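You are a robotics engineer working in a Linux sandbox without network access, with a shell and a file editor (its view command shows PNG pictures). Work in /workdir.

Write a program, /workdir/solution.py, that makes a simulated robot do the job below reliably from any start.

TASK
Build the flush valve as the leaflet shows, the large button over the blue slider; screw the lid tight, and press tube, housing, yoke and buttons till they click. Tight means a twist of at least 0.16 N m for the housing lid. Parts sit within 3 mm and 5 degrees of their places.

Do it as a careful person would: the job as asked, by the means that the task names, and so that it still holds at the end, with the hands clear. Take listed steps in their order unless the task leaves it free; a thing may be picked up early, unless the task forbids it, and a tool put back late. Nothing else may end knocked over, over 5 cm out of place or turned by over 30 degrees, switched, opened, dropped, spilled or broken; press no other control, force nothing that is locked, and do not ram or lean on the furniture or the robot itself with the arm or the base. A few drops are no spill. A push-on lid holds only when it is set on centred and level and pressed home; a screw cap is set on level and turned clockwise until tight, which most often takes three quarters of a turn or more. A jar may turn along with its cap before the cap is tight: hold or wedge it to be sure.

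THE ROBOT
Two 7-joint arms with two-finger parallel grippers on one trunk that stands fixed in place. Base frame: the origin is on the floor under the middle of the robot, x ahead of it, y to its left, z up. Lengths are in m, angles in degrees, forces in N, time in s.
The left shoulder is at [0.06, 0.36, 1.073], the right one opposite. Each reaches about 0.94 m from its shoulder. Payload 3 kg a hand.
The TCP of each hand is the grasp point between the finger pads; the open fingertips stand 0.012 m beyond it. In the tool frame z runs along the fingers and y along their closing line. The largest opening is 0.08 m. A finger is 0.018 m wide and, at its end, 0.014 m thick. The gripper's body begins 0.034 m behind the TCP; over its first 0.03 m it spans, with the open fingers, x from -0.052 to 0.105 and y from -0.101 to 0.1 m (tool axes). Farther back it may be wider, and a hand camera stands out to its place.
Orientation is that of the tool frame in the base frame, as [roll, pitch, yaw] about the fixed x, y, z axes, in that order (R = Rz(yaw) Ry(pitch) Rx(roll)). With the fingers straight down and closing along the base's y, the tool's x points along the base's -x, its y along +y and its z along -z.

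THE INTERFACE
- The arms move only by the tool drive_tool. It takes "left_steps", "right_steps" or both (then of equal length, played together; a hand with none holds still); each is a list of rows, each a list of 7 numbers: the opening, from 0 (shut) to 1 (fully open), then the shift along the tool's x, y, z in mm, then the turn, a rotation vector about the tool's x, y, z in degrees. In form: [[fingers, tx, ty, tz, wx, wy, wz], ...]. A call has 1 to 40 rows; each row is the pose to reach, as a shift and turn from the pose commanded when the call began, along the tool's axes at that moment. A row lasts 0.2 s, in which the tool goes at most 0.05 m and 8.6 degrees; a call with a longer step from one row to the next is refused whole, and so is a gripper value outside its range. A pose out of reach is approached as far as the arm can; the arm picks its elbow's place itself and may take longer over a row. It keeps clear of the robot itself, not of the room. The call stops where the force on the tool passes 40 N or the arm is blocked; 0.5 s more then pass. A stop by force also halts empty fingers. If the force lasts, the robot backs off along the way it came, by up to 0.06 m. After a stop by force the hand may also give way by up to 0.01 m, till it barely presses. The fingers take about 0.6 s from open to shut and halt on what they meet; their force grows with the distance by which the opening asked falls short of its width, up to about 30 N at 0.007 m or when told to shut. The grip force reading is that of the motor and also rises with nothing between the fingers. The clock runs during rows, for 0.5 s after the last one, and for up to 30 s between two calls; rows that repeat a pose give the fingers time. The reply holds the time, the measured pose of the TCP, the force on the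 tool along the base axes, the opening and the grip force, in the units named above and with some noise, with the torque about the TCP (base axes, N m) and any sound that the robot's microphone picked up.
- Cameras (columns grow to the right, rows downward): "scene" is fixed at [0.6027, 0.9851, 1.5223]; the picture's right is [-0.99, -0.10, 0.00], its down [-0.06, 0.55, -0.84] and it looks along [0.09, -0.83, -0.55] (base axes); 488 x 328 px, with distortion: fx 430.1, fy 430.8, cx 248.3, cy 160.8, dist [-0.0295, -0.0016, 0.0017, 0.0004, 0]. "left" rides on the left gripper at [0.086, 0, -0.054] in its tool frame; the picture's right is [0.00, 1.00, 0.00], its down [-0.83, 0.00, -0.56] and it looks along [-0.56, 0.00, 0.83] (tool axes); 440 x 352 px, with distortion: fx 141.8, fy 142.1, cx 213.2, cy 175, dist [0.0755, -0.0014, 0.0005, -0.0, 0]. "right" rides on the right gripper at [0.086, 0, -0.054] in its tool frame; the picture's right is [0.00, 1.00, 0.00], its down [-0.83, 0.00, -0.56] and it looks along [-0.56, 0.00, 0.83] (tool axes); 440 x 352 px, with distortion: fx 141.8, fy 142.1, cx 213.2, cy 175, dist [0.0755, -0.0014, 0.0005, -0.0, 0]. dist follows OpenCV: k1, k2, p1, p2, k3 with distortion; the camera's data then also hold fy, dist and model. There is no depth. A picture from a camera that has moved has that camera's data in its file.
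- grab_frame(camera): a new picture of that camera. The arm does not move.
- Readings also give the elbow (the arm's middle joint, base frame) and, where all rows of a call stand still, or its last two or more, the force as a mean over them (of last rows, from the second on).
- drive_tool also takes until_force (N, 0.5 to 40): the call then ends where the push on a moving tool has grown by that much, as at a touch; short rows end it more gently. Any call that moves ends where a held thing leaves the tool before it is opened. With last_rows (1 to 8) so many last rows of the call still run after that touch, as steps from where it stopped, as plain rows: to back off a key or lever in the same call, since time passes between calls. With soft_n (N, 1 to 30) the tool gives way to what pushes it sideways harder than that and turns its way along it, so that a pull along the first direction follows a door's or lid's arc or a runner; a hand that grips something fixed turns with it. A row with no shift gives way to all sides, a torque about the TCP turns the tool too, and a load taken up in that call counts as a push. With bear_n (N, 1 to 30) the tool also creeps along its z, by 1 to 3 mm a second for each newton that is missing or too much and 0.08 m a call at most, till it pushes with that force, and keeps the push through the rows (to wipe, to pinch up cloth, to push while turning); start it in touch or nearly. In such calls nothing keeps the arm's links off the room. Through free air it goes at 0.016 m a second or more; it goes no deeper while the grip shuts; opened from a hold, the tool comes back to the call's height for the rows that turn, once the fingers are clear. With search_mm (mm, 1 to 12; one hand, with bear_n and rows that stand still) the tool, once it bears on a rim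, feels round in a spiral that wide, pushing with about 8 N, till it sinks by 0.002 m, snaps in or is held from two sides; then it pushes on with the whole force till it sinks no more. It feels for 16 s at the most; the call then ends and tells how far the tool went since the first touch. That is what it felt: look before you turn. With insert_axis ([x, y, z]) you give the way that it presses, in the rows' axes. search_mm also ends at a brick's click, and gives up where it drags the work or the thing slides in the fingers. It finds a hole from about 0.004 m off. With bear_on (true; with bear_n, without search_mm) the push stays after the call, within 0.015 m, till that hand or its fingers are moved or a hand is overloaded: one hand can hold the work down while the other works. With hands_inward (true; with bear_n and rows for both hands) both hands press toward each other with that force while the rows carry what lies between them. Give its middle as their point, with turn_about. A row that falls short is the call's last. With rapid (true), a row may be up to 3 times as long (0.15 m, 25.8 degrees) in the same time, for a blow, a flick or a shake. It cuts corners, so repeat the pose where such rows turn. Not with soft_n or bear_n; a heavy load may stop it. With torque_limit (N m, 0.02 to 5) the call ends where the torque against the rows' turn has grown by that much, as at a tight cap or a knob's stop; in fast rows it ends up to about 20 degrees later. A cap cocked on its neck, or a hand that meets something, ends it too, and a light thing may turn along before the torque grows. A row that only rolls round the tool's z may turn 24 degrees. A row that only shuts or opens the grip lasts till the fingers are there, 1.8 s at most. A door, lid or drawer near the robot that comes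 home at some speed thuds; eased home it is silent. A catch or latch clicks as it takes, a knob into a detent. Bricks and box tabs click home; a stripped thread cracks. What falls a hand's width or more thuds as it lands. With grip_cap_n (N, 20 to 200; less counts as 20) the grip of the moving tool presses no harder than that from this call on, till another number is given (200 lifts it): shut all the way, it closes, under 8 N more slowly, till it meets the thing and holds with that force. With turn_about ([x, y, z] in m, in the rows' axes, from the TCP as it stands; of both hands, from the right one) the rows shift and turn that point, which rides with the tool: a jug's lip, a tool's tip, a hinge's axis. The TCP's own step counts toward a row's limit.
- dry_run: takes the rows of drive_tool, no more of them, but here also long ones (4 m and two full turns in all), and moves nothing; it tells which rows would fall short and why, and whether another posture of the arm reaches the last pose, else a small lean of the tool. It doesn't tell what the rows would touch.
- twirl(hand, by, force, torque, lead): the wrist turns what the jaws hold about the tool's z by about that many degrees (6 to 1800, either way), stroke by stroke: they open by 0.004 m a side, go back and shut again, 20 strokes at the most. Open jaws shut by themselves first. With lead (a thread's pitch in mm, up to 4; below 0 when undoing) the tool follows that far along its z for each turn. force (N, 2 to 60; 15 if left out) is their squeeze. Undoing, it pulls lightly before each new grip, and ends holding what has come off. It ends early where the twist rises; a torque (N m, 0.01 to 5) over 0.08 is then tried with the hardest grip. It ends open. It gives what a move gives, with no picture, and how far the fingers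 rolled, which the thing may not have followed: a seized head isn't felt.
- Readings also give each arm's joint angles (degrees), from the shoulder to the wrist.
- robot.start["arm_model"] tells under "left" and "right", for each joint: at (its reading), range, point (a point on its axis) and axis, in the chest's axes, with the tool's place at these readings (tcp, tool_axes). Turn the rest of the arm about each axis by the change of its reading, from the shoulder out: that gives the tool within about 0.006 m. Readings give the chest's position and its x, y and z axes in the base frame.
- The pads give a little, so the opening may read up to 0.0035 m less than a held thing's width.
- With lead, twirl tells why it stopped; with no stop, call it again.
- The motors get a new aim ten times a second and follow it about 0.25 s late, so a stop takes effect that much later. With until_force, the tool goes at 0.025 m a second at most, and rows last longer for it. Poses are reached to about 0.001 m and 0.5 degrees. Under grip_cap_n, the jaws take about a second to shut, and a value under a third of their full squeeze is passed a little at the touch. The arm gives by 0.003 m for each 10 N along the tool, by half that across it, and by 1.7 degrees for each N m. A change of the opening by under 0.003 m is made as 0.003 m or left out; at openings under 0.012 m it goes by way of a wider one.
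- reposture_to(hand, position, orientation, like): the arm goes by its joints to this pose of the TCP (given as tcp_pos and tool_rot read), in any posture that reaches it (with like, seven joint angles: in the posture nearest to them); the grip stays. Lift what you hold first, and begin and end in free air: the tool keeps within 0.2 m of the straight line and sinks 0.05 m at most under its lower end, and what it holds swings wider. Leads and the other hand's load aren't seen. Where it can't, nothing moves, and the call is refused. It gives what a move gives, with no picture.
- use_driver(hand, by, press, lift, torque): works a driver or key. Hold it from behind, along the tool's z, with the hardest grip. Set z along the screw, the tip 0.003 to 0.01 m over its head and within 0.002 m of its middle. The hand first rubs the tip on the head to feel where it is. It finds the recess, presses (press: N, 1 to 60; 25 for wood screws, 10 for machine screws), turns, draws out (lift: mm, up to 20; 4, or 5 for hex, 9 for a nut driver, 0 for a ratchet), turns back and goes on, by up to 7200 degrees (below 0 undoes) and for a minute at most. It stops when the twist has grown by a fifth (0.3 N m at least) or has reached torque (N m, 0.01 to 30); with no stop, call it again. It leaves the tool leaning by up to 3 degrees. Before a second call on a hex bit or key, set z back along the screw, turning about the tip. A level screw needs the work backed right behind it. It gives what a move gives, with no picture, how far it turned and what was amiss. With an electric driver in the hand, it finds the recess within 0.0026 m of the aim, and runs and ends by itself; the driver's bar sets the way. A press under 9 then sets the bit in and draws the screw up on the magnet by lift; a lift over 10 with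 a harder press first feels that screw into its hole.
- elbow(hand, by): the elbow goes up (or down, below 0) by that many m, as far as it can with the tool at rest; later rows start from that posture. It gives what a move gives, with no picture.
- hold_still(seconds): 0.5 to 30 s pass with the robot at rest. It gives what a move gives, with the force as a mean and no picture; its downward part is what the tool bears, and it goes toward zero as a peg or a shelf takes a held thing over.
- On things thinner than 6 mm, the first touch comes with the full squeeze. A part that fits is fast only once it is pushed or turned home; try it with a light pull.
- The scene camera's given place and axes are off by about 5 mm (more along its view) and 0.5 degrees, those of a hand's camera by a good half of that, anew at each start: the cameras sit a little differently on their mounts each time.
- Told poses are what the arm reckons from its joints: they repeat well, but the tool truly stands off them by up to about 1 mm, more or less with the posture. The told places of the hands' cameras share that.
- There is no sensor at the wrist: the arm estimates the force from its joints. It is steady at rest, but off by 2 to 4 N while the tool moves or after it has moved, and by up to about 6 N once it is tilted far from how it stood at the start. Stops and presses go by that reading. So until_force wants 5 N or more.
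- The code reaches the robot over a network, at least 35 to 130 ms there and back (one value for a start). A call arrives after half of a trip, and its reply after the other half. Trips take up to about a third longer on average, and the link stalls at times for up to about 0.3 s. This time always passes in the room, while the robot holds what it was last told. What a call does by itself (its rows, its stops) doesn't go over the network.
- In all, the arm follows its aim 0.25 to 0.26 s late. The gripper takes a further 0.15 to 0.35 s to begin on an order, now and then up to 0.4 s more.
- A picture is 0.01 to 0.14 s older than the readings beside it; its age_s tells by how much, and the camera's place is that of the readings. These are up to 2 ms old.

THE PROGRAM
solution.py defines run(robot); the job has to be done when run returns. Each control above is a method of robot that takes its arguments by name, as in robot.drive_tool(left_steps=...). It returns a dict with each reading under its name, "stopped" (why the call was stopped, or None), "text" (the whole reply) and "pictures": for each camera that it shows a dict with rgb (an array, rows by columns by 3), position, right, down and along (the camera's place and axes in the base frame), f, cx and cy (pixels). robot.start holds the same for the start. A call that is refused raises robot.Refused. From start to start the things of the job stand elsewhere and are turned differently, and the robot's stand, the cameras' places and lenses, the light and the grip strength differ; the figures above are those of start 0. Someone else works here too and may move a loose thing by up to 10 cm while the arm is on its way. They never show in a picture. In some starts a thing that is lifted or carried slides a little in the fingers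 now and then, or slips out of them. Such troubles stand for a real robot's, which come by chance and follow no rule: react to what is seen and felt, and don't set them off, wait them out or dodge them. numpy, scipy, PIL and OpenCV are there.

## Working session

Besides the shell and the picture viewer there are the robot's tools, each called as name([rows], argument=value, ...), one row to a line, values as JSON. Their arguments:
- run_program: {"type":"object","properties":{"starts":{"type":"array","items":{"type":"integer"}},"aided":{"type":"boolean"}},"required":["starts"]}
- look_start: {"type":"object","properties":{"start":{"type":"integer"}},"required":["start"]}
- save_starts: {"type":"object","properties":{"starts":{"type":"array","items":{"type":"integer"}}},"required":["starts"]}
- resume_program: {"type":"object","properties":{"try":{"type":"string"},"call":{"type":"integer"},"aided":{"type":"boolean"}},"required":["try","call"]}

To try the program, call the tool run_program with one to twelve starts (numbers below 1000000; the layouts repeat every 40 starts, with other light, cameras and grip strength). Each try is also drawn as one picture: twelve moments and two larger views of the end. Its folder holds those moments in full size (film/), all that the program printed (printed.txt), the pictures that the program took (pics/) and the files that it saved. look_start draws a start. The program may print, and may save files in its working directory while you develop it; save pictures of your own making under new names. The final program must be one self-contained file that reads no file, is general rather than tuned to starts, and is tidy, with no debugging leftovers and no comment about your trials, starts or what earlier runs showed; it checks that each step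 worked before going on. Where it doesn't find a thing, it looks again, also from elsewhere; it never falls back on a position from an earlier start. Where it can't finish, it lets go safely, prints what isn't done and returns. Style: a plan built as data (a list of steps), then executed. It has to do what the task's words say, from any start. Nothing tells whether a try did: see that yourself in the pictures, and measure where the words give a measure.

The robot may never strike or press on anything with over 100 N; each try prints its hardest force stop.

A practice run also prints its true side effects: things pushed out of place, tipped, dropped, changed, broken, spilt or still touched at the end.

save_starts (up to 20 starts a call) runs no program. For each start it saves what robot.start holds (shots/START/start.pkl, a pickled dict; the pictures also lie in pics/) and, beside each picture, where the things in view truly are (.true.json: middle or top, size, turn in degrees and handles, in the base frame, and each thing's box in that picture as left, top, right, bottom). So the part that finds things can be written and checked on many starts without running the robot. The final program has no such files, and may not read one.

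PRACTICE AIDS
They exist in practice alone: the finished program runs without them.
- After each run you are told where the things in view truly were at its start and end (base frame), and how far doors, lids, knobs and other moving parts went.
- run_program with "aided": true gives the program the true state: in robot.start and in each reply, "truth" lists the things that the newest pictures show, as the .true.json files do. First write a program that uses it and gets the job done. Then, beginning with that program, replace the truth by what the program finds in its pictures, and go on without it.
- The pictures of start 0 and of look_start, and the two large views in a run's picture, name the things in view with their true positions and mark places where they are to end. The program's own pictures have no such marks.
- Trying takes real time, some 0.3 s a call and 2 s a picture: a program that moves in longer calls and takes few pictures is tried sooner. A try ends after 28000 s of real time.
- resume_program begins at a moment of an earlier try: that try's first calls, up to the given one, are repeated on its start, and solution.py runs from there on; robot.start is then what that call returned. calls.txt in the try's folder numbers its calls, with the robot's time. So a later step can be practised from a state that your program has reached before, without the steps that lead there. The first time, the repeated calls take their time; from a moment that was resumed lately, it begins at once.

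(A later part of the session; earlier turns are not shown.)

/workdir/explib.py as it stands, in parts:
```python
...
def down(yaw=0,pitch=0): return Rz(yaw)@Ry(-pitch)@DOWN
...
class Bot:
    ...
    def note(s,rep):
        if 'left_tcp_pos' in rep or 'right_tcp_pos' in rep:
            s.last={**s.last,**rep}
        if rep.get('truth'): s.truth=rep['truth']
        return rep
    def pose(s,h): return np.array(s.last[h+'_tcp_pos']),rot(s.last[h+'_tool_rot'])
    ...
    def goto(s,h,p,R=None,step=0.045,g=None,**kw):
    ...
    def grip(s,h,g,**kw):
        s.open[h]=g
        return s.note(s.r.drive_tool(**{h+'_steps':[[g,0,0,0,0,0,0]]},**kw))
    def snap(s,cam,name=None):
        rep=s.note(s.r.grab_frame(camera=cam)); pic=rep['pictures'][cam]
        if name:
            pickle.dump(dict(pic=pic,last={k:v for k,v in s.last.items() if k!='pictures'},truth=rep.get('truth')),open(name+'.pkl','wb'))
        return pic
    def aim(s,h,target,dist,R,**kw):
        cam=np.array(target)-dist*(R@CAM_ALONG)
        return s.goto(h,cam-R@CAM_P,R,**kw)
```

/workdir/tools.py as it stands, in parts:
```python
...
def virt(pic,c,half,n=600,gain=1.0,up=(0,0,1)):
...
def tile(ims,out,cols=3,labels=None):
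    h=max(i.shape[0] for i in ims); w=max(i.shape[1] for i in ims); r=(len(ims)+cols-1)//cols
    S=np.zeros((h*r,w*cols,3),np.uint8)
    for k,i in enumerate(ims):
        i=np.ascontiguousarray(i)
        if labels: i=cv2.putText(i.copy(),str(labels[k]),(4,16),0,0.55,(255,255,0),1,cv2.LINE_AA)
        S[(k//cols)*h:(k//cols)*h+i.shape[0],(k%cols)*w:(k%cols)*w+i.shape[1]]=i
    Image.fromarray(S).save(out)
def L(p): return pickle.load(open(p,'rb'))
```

View /workdir/tmp/a.png

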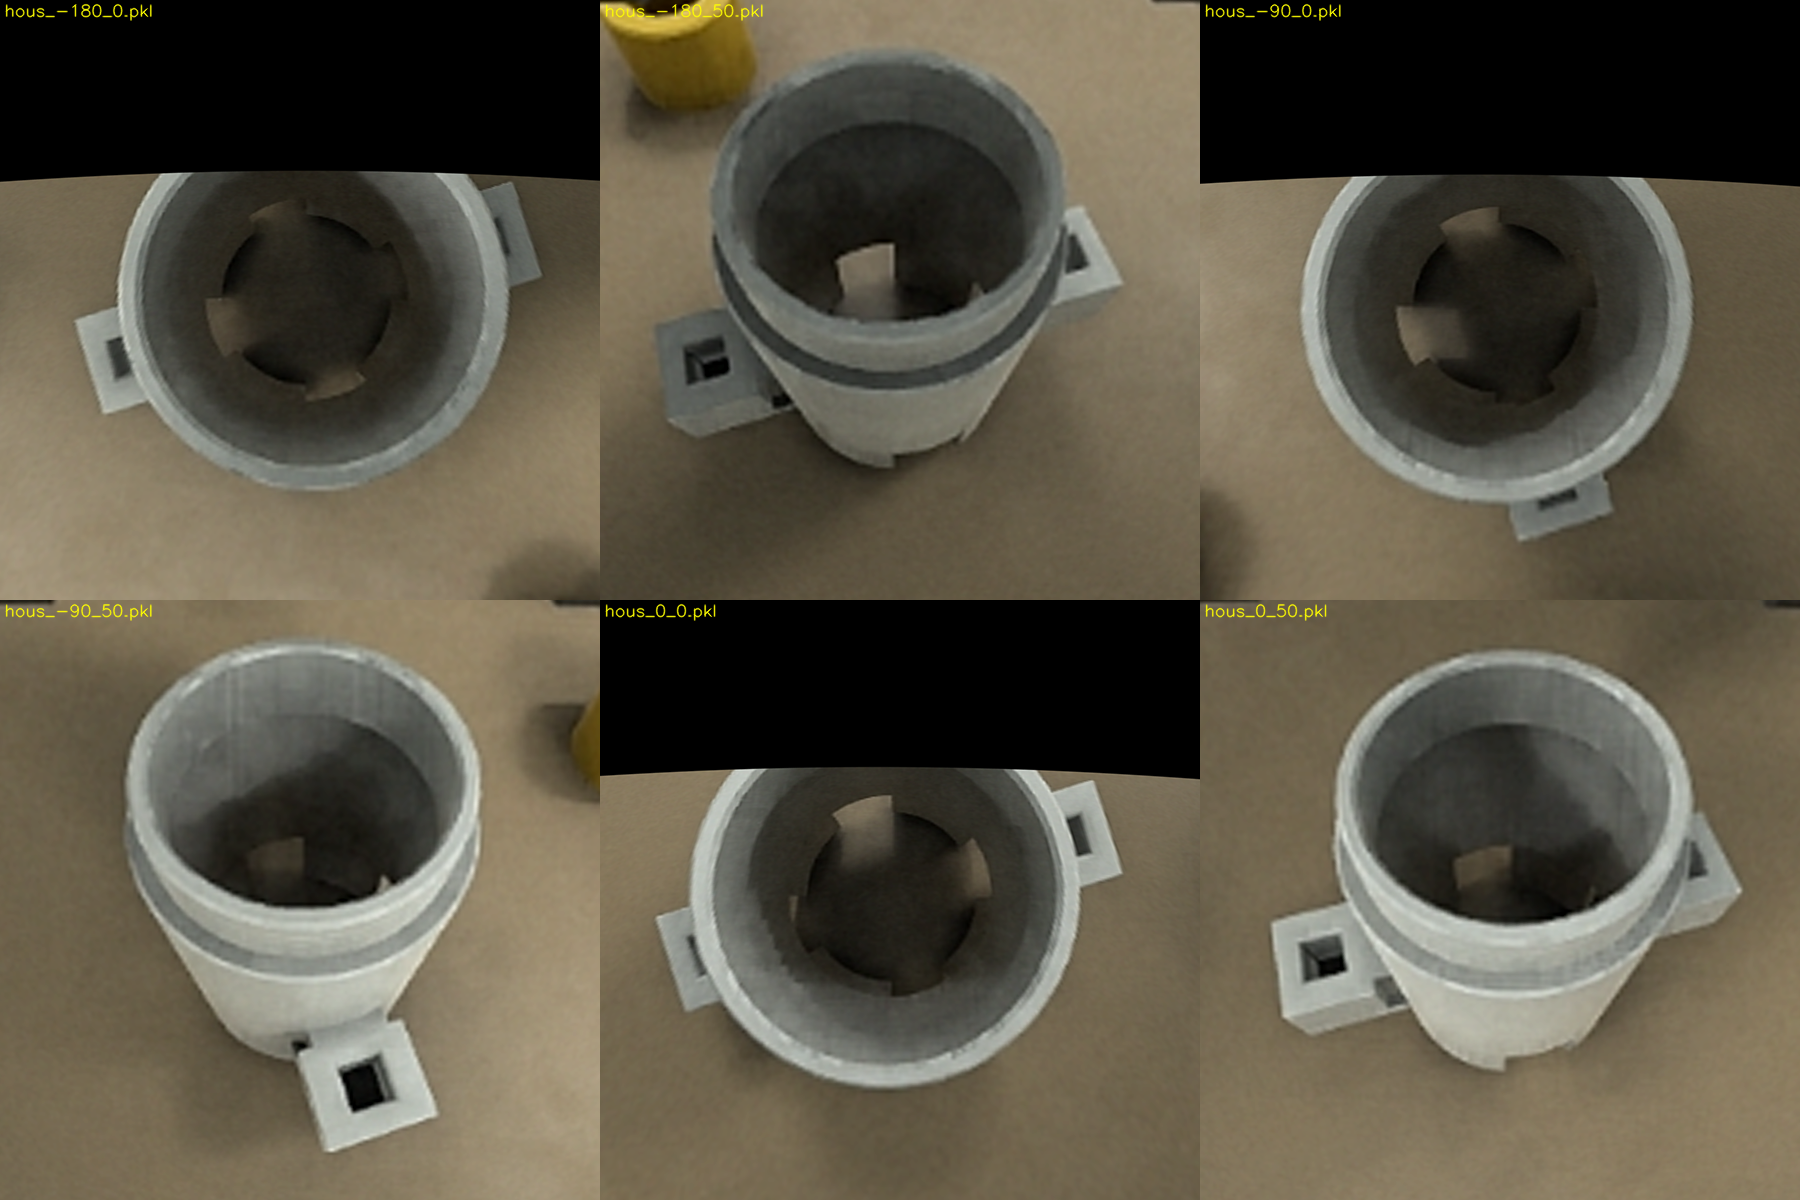

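View /workdir/tmp/b.png

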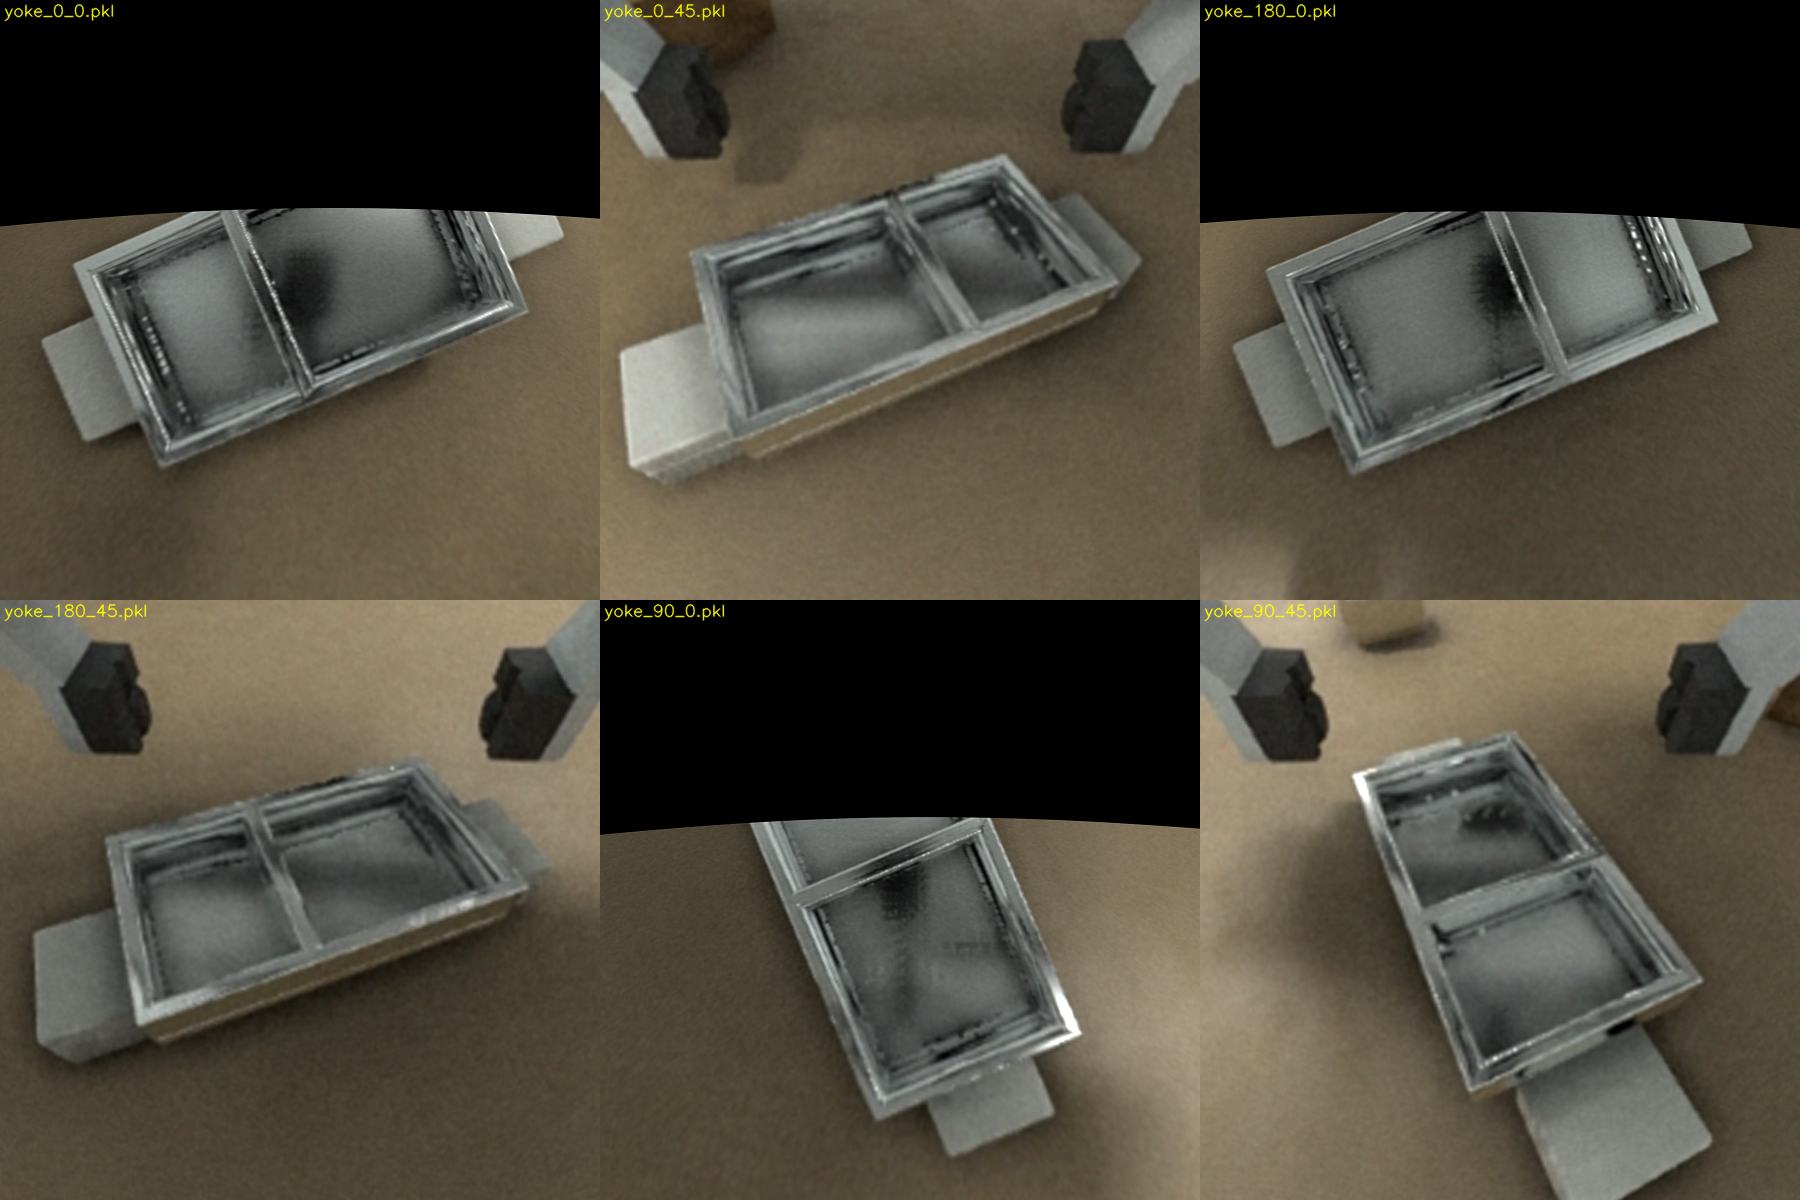

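View /workdir/tmp/c.png

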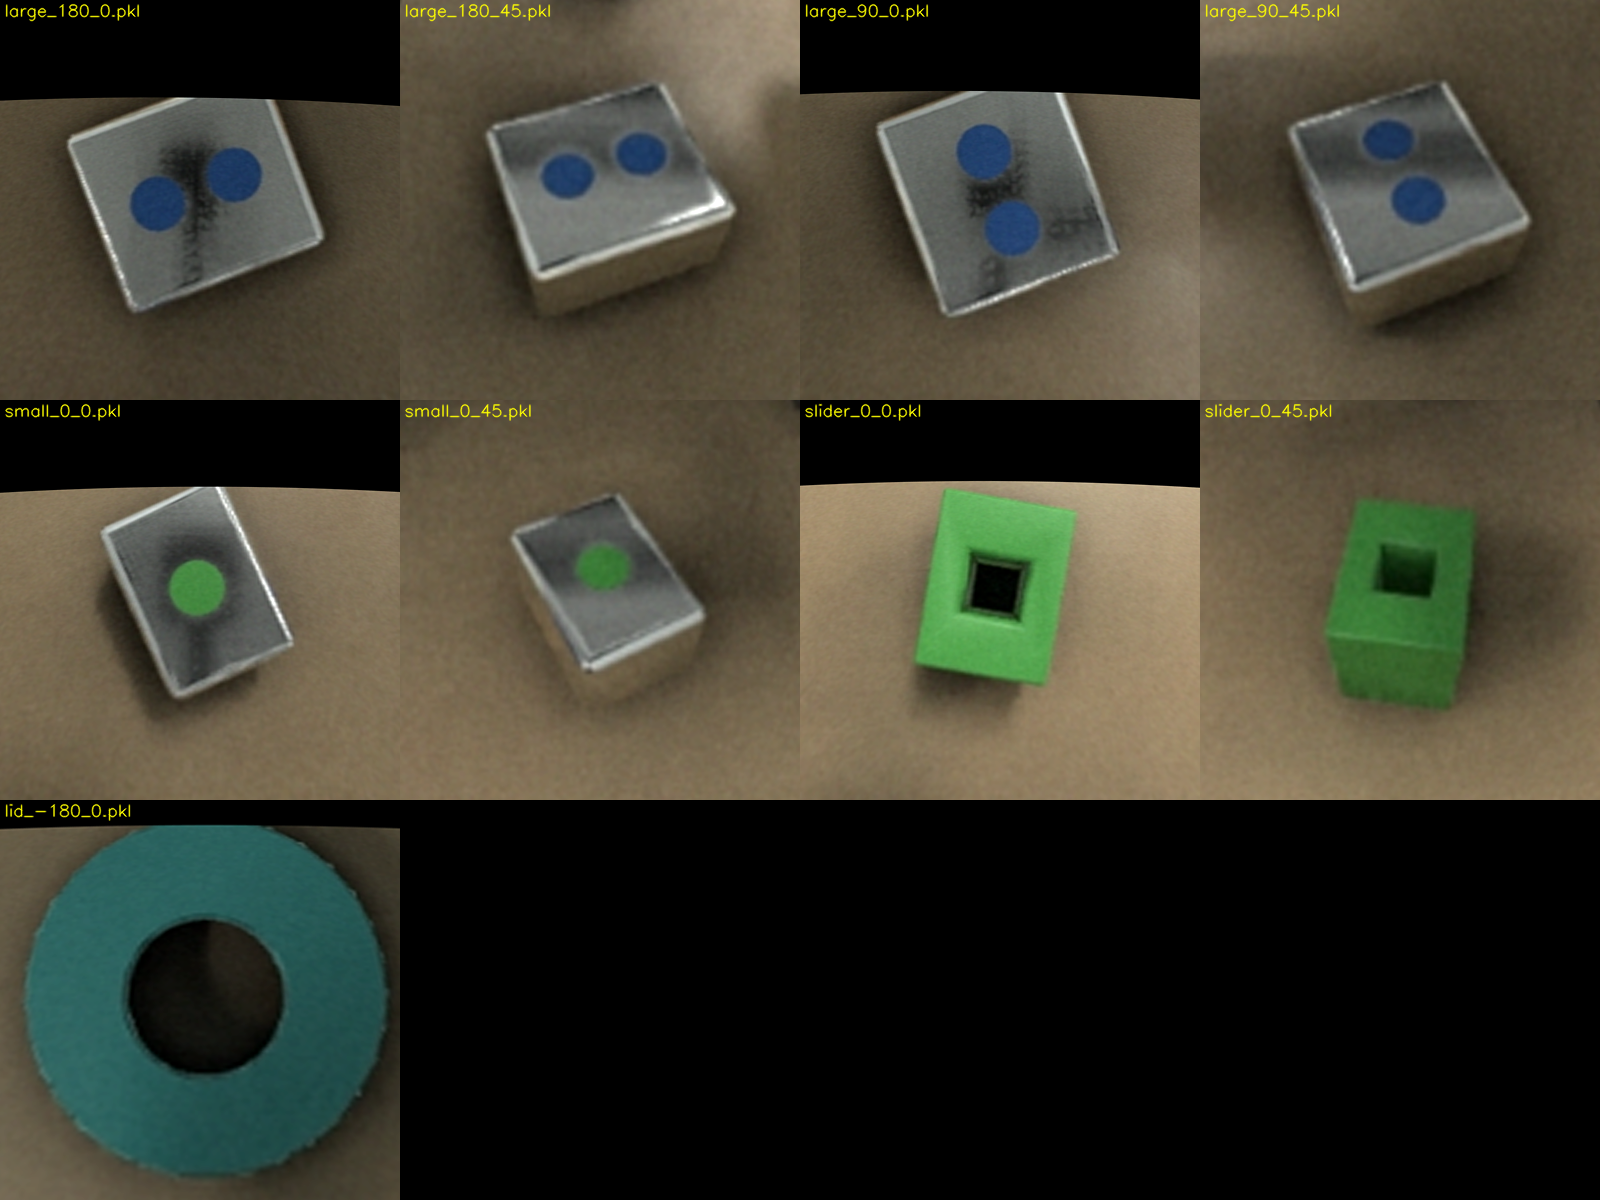

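```bash
cd /workdir; python3 -c "
import json
for x in json.load(open('shots/4/pics/000_scene.true.json'))['things']: print(x['name'],x['centre'],x['yaw'])"
cat > e3.py <<'E'
def run(robot):
    b=Bot(robot)
    T={}
    for t in robot.start['truth']: T.setdefault(t['name'],[]).append(t)
    def C(n,k=0): return np.array(T[n][k]['centre'])
    def up(h,z=0.93):
        p,_=b.pose(h); b.goto(h,[p[0],p[1],max(z,p[2])])
    def show(tag,hold,viewer,zoff):
        # hold the thing in the middle and look at it from the side and from below
        P=np.array([0.52,0.0,0.98]); s=1 if viewer=='left' else -1
        for yaw in (0,-s*70):
            b.goto(hold,P,down(yaw))
            t=P+[0,0,zoff]
            for pitch in (30,70):
                R=down(-90*s,pitch)
                b.aim(viewer,t,0.19,R)
                b.snap(viewer,f'{tag}_{yaw}_{pitch}')
            b.snap(hold,f'{tag}_{yaw}_own')
        b.goto(viewer,[0.5,0.3*s,1.0],down(-45*s))
    def pick(h,c,z,yaw,g0,tag):
        up(h); b.goto(h,[c[0],c[1],0.93],down(yaw),g=g0)
        b.goto(h,[c[0],c[1],z+0.04]); b.snap(h,tag+'_above')
        b.goto(h,[c[0],c[1],z]); b.snap(h,tag+'_around')
        r=b.grip(h,0); print(tag,r[h+'_grip_width'],r[h+'_grip_force'],r[h+'_tcp_pos'],r[h+'_wrist_force'])
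        b.snap(h,tag+'_held')
        r=b.goto(h,[c[0],c[1],0.95]); r=b.note(robot.hold_still(seconds=0.5)); print('  lifted',r[h+'_grip_width'],r[h+'_wrist_force'])
    def put(h,c,z,yaw,g0):
        b.goto(h,[c[0],c[1],0.95],down(yaw)); b.goto(h,[c[0],c[1],z+0.03]);b.goto(h,[c[0],c[1],z],step=0.005); b.grip(h,g0); up(h)
    b.goto('left',[0.5,0.3,1.0],down(-45))
    for n,z,yo,g0,zoff in [('lift tube',0.835,0,0.6,-0.05),('guide post',0.815,0,0.35,-0.03),('button yoke',0.757,90,0.7,-0.01)]:
        c=C(n); yaw=T[n][0]['yaw']+90+yo; tag=n.split()[-1]
        pick('right',c,z,yaw,g0,tag); show(tag,'right','left',zoff); put('right',c,z,yaw,g0)
    b.goto('right',[0.5,-0.3,1.0],down(45))
    for n,z,yo,g0,zoff in [('valve seal',0.756,0,0.7,-0.01),('housing lid',0.754,0,1,-0.01),('valve housing',0.81,-90,1,-0.04),('ring float',0.765,0,0.9,-0.01)]:
        c=C(n); yaw=(T[n][0]['yaw']+90+yo) if yo else 0; tag=n.split()[-1]
        pick('left',c,z,yaw,g0,tag); show(tag,'left','right',zoff); put('left',c,z,yaw,g0)
E
cat explib.py e3.py > solution.py
```

```text
valve seat [0.735, -0.095, 0.761] -82.0
valve seal [0.593, 0.036, 0.748] -58.0
ring float [0.637, 0.129, 0.757] -96.0
guide post [0.813, -0.272, 0.788] -90.0
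level slider [0.594, -0.147, 0.752] -88.0
guide post [0.813, -0.326, 0.788] -90.0
level slider [0.66, -0.347, 0.752] -93.0
lift tube [0.812, -0.21, 0.804] -90.0
valve housing [0.726, 0.096, 0.785] -99.0
housing lid [0.672, 0.266, 0.748] -94.0
button yoke [0.711, -0.419, 0.752] -88.0
large push button [0.67, -0.251, 0.749] -65.0
small push button [0.579, -0.258, 0.749] -119.0
valve leaflet [0.998, -0.005, 0.873] -82.0
```

run_program(starts=[4], aided=true)

```text
start 4: the program ran to its end; ended at 263 s after 198 calls; force stops 10, the hardest at 51 N; side effects: none; picture: runs/005_start4/film.png
truly, at the start (base frame, m): valve seat middle [0.735, -0.095, 0.761], turned -82.0 degrees; valve seal middle [0.593, 0.036, 0.748], turned -58.0 degrees; ring float middle [0.637, 0.129, 0.757], turned -96.0 degrees; guide post middle [0.813, -0.272, 0.788], turned -90.0 degrees; level slider middle [0.594, -0.147, 0.752], turned -88.0 degrees; guide post middle [0.813, -0.326, 0.788], turned -90.0 degrees; level slider middle [0.66, -0.347, 0.752], turned -93.0 degrees; lift tube middle [0.812, -0.21, 0.804], turned -90.0 degrees; valve housing middle [0.726, 0.096, 0.785], turned -99.0 degrees; housing lid middle [0.672, 0.266, 0.748], turned -94.0 degrees; button yoke middle [0.711, -0.419, 0.752], turned -88.0 degrees; large push button middle [0.67, -0.251, 0.749], turned -65.0 degrees; small push button middle [0.579, -0.258, 0.749], turned -119.0 degrees; valve leaflet middle [0.998, -0.005, 0.873], turned -82.0 degrees
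truly, at the end (base frame, m): valve seat middle [0.735, -0.095, 0.761], turned -82.0 degrees; valve seal middle [0.596, 0.036, 0.748], turned -45.0 degrees; ring float middle [0.637, 0.13, 0.757], turned -97.0 degrees; guide post middle [0.812, -0.271, 0.788], turned -90.0 degrees; level slider middle [0.594, -0.147, 0.752], turned -88.0 degrees; guide post middle [0.812, -0.326, 0.788], turned -90.0 degrees; level slider middle [0.66, -0.347, 0.752], turned -93.0 degrees; lift tube middle [0.861, -0.211, 0.772], turned -96.0 degrees; valve housing middle [0.727, 0.096, 0.785], turned -99.0 degrees; housing lid middle [0.672, 0.266, 0.748], turned -94.0 degrees; button yoke middle [0.712, -0.42, 0.752], turned -88.0 degrees; large push button middle [0.67, -0.251, 0.749], turned -65.0 degrees; small push button middle [0.579, -0.258, 0.749], turned -119.0 degrees; valve leaflet middle [0.998, -0.005, 0.873], turned -82.0 degrees; post stand middle [0.812, -0.268, 0.754], turned -90.0 degrees
 the measured one err [-0.0004 -0.0209 -0.0498]
goto left [0.52 0.   0.98] stopped stopped in row 6 (left hand): the force on the tool passed its limit at 48 N (the readings are from after the stop) (hand on the other arm); the commanded pose is now the measured one err [0.017  0.0085 0.0056]
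goto right [ 0.52   -0.0695  1.0491] stopped stopped in row 3 (left hand): the force on the tool passed its limit at 40 N (the readings are from after the stop) (hand on the other arm); the commanded pose is now the measured one err [-0.0089  0.0098 -0.0023]
lid 0.057 32.9 [0.6718, 0.2661, 0.754] [-0.3, -0.2, 0.5]
  lifted 0.057 [0.6, 0.3, -1.0]
goto right [ 0.52   -0.0695  1.0491] stopped None err [-0.0034  0.0091 -0.003 ]
goto right [ 0.52   -0.1041  0.9859] stopped stopped in row 3 (right hand): the force on the tool passed its limit at 40 N (the readings are from after the stop) (hand on the other arm); the commanded pose is now the measured one err [-0.0003 -0.0218 -0.0511]
goto left [0.52 0.   0.98] stopped stopped in row 6 (right hand): the force on the tool passed its limit at 48 N (the readings are from after the stop) (hand on the other arm); the commanded pose is now the measured one err [0.0151 0.0076 0.0048]
goto right [ 0.52   -0.0695  1.0491] stopped None err [-0.009   0.0099 -0.0008]
goto right [ 0.52   -0.1041  0.9859] stopped None err [ 0.0092 -0.0081  0.0003]
housing 0.0577 33.0 [0.7268, 0.0959, 0.8103] [0.6, -0.5, -0.3]
  lifted 0.0577 [-0.6, -0.3, -0.5]
goto right [ 0.52   -0.0695  1.0191] stopped stopped in row 8 (right hand): the force on the tool passed its limit at 49 N (the readings are from after the stop) (hand on the other arm); the commanded pose is now the measured one err [-0.0036  0.0287 -0.0016]
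goto right [ 0.52   -0.1041  0.9559] stopped None err [-0.0015  0.0031  0.0011]
goto right [ 0.52   -0.0695  1.0191] stopped None err [-0.0017  0.0101  0.0043]
goto right [ 0.52   -0.1041  0.9559] stopped None err [ 0.0016 -0.0081 -0.0051]
float 0.043 33.1 [0.6363, 0.1291, 0.7654] [-0.1, -0.7, -0.6]
  lifted 0.043 [-0.2, 0.1, 0.1]
goto right [ 0.52   -0.0695  1.0491] stopped None err [-0.0044  0.0096 -0.0032]
goto right [ 0.52   -0.1041  0.9859] stopped None err [ 0.0028 -0.0083  0.0028]
goto right [ 0.52   -0.0695  1.0491] stopped stopped in row 6 (right hand): the force on the tool passed its limit at 40 N (the readings are from after the stop) (hand on the other arm); the commanded pose is now the measured one err [-0.0025  0.0136  0.0121]
```

```bash
cd /workdir; grep -v '^goto' runs/005_start4/printed.txt; python3 -c "
from tools import *
import glob
ims=[];lab=[]
for t in ['tube','post','yoke','seal']:
  for s in ['above','held','0_30','0_70']:
    f=f'runs/005_start4/{t}_{s}.pkl'
    ims.append(np.clip(L(f)['pic']['rgb'][::-1,::-1]*1.3,0,255).astype(np.uint8)); lab.append(f.split('/')[-1])
tile(ims,'tmp/a.png',4,lab)
"
```

```text
tube 0.0234 32.7 [0.8122, -0.2105, 0.8357] [-0.5, -1.1, -0.1]
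  lifted 0.0224 [-1.6, 0.3, 0.2]
post 0.0073 32.6 [0.8134, -0.2725, 0.8146] [-0.1, -1.1, 0.1]
  lifted 0.0073 [0.1, -0.7, -0.7]
yoke 0.0357 32.8 [0.7117, -0.4191, 0.7576] [-0.9, -0.2, -0.3]
  lifted 0.0357 [0.1, -0.3, -0.1]
seal 0.0262 23.9 [0.593, 0.036, 0.7559] [0.3, 0.2, 0.0]
  lifted 0.0252 [0.2, -1.4, -0.3]
lid 0.057 32.9 [0.6718, 0.2661, 0.754] [-0.3, -0.2, 0.5]
  lifted 0.057 [0.6, 0.3, -1.0]
housing 0.0577 33.0 [0.7268, 0.0959, 0.8103] [0.6, -0.5, -0.3]
  lifted 0.0577 [-0.6, -0.3, -0.5]
float 0.043 33.1 [0.6363, 0.1291, 0.7654] [-0.1, -0.7, -0.6]
  lifted 0.043 [-0.2, 0.1, 0.1]
```

View /workdir/tmp/a.png

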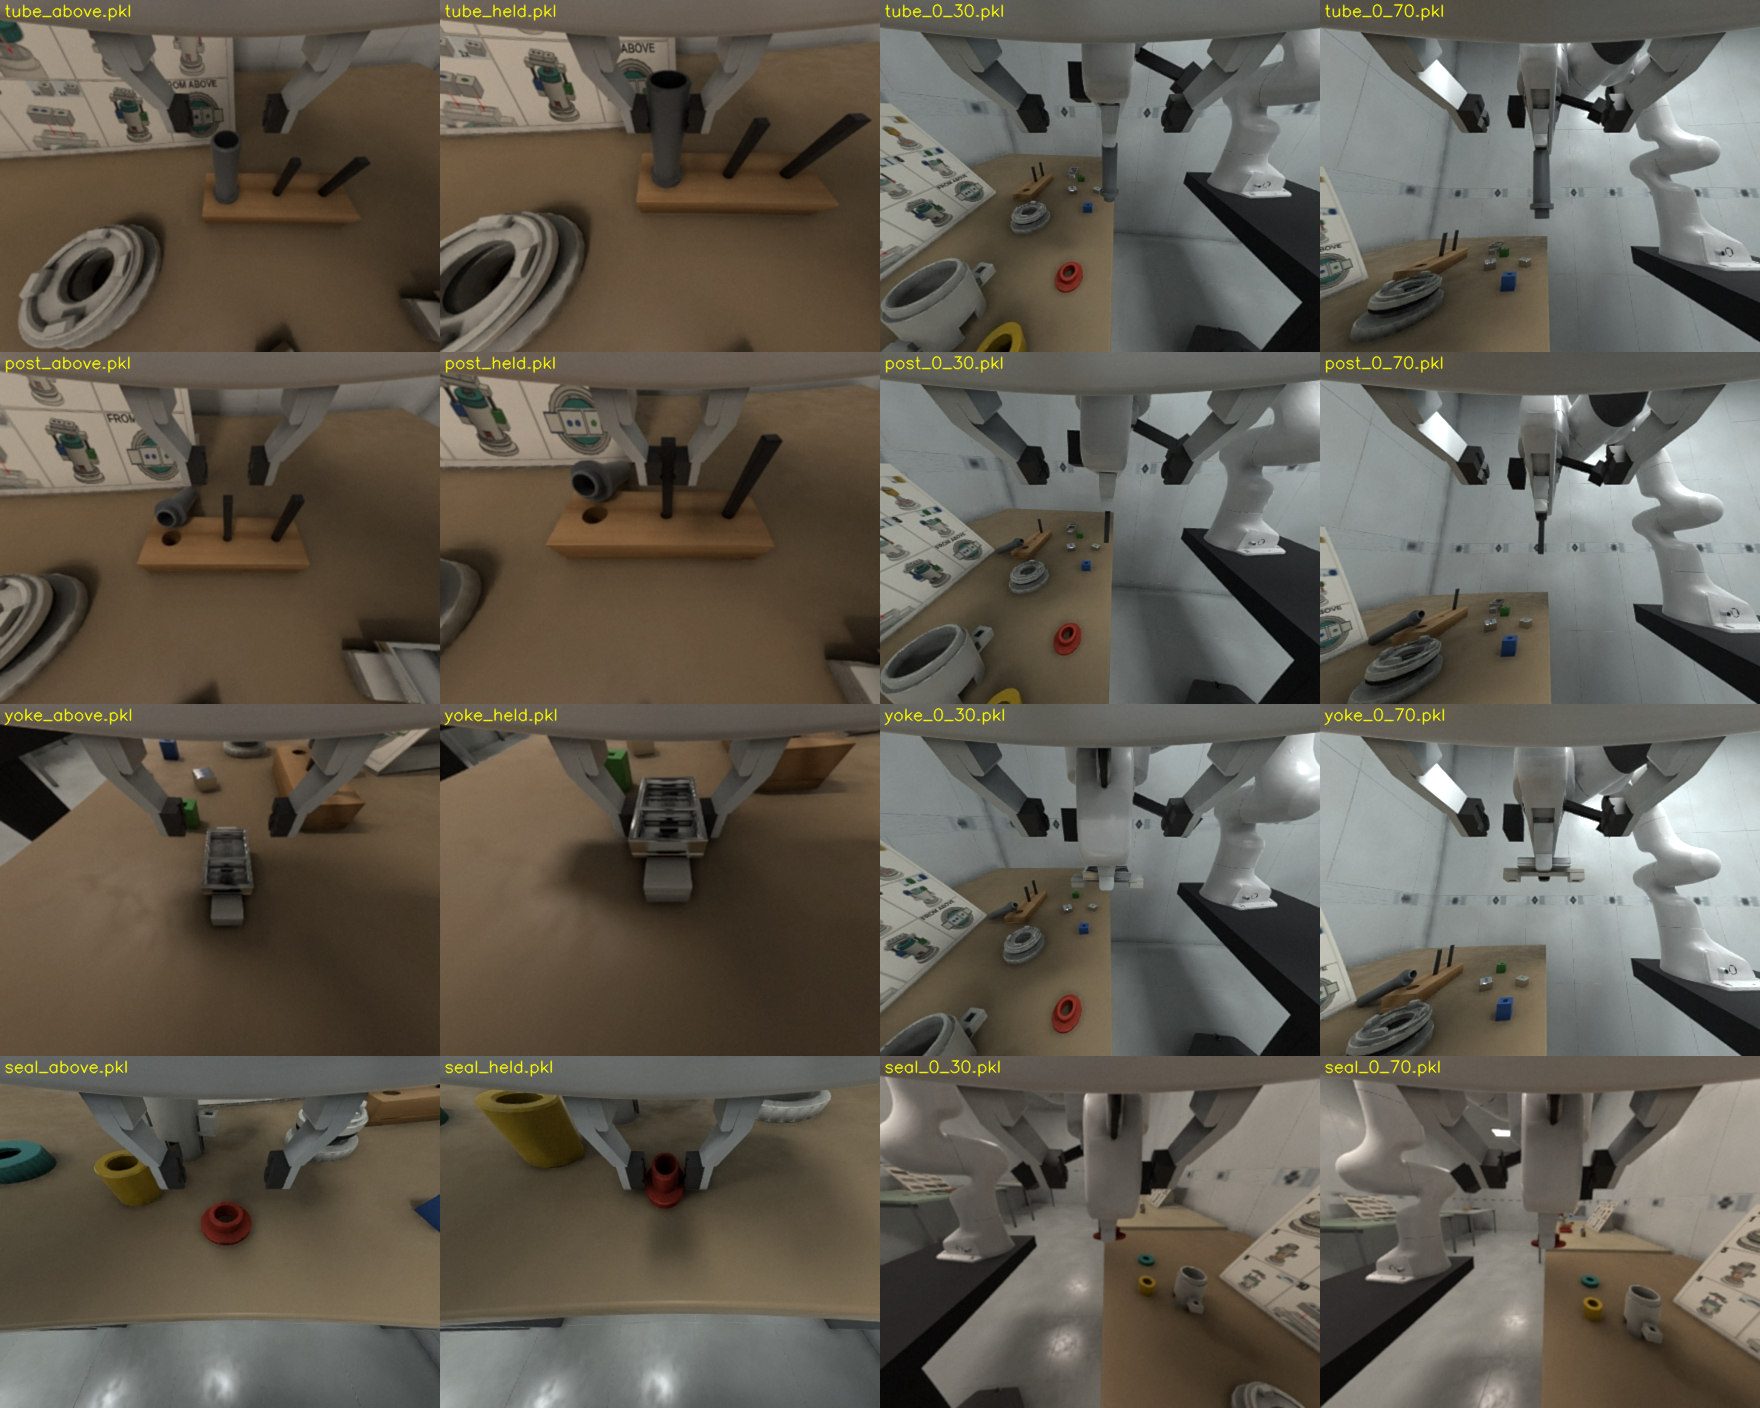

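```bash
cd /workdir; python3 -c "
from tools import *
import glob
ims=[];lab=[]
for t,z in [('tube',-0.03),('post',-0.03),('yoke',-0.005)]:
  for s in ['0_70','-70_70']:
    f=f'runs/005_start4/{t}_{s}.pkl'; d=L(f)
    ims.append(virt(d['pic'],np.array(d['last']['right_tcp_pos'])+[0,0,z],0.06,n=480,gain=1.4)); lab.append(f.split('/')[-1])
for t,z in [('housing',-0.03),('lid',0),('float',0)]:
  for s in ['0_70','70_70']:
    f=f'runs/005_start4/{t}_{s}.pkl'; d=L(f)
    ims.append(virt(d['pic'],np.array(d['last']['left_tcp_pos'])+[0,0,z],0.06,n=480,gain=1.4)); lab.append(f.split('/')[-1])
tile(ims,'tmp/a.png',4,lab)
"
```

```text
(no output)
```

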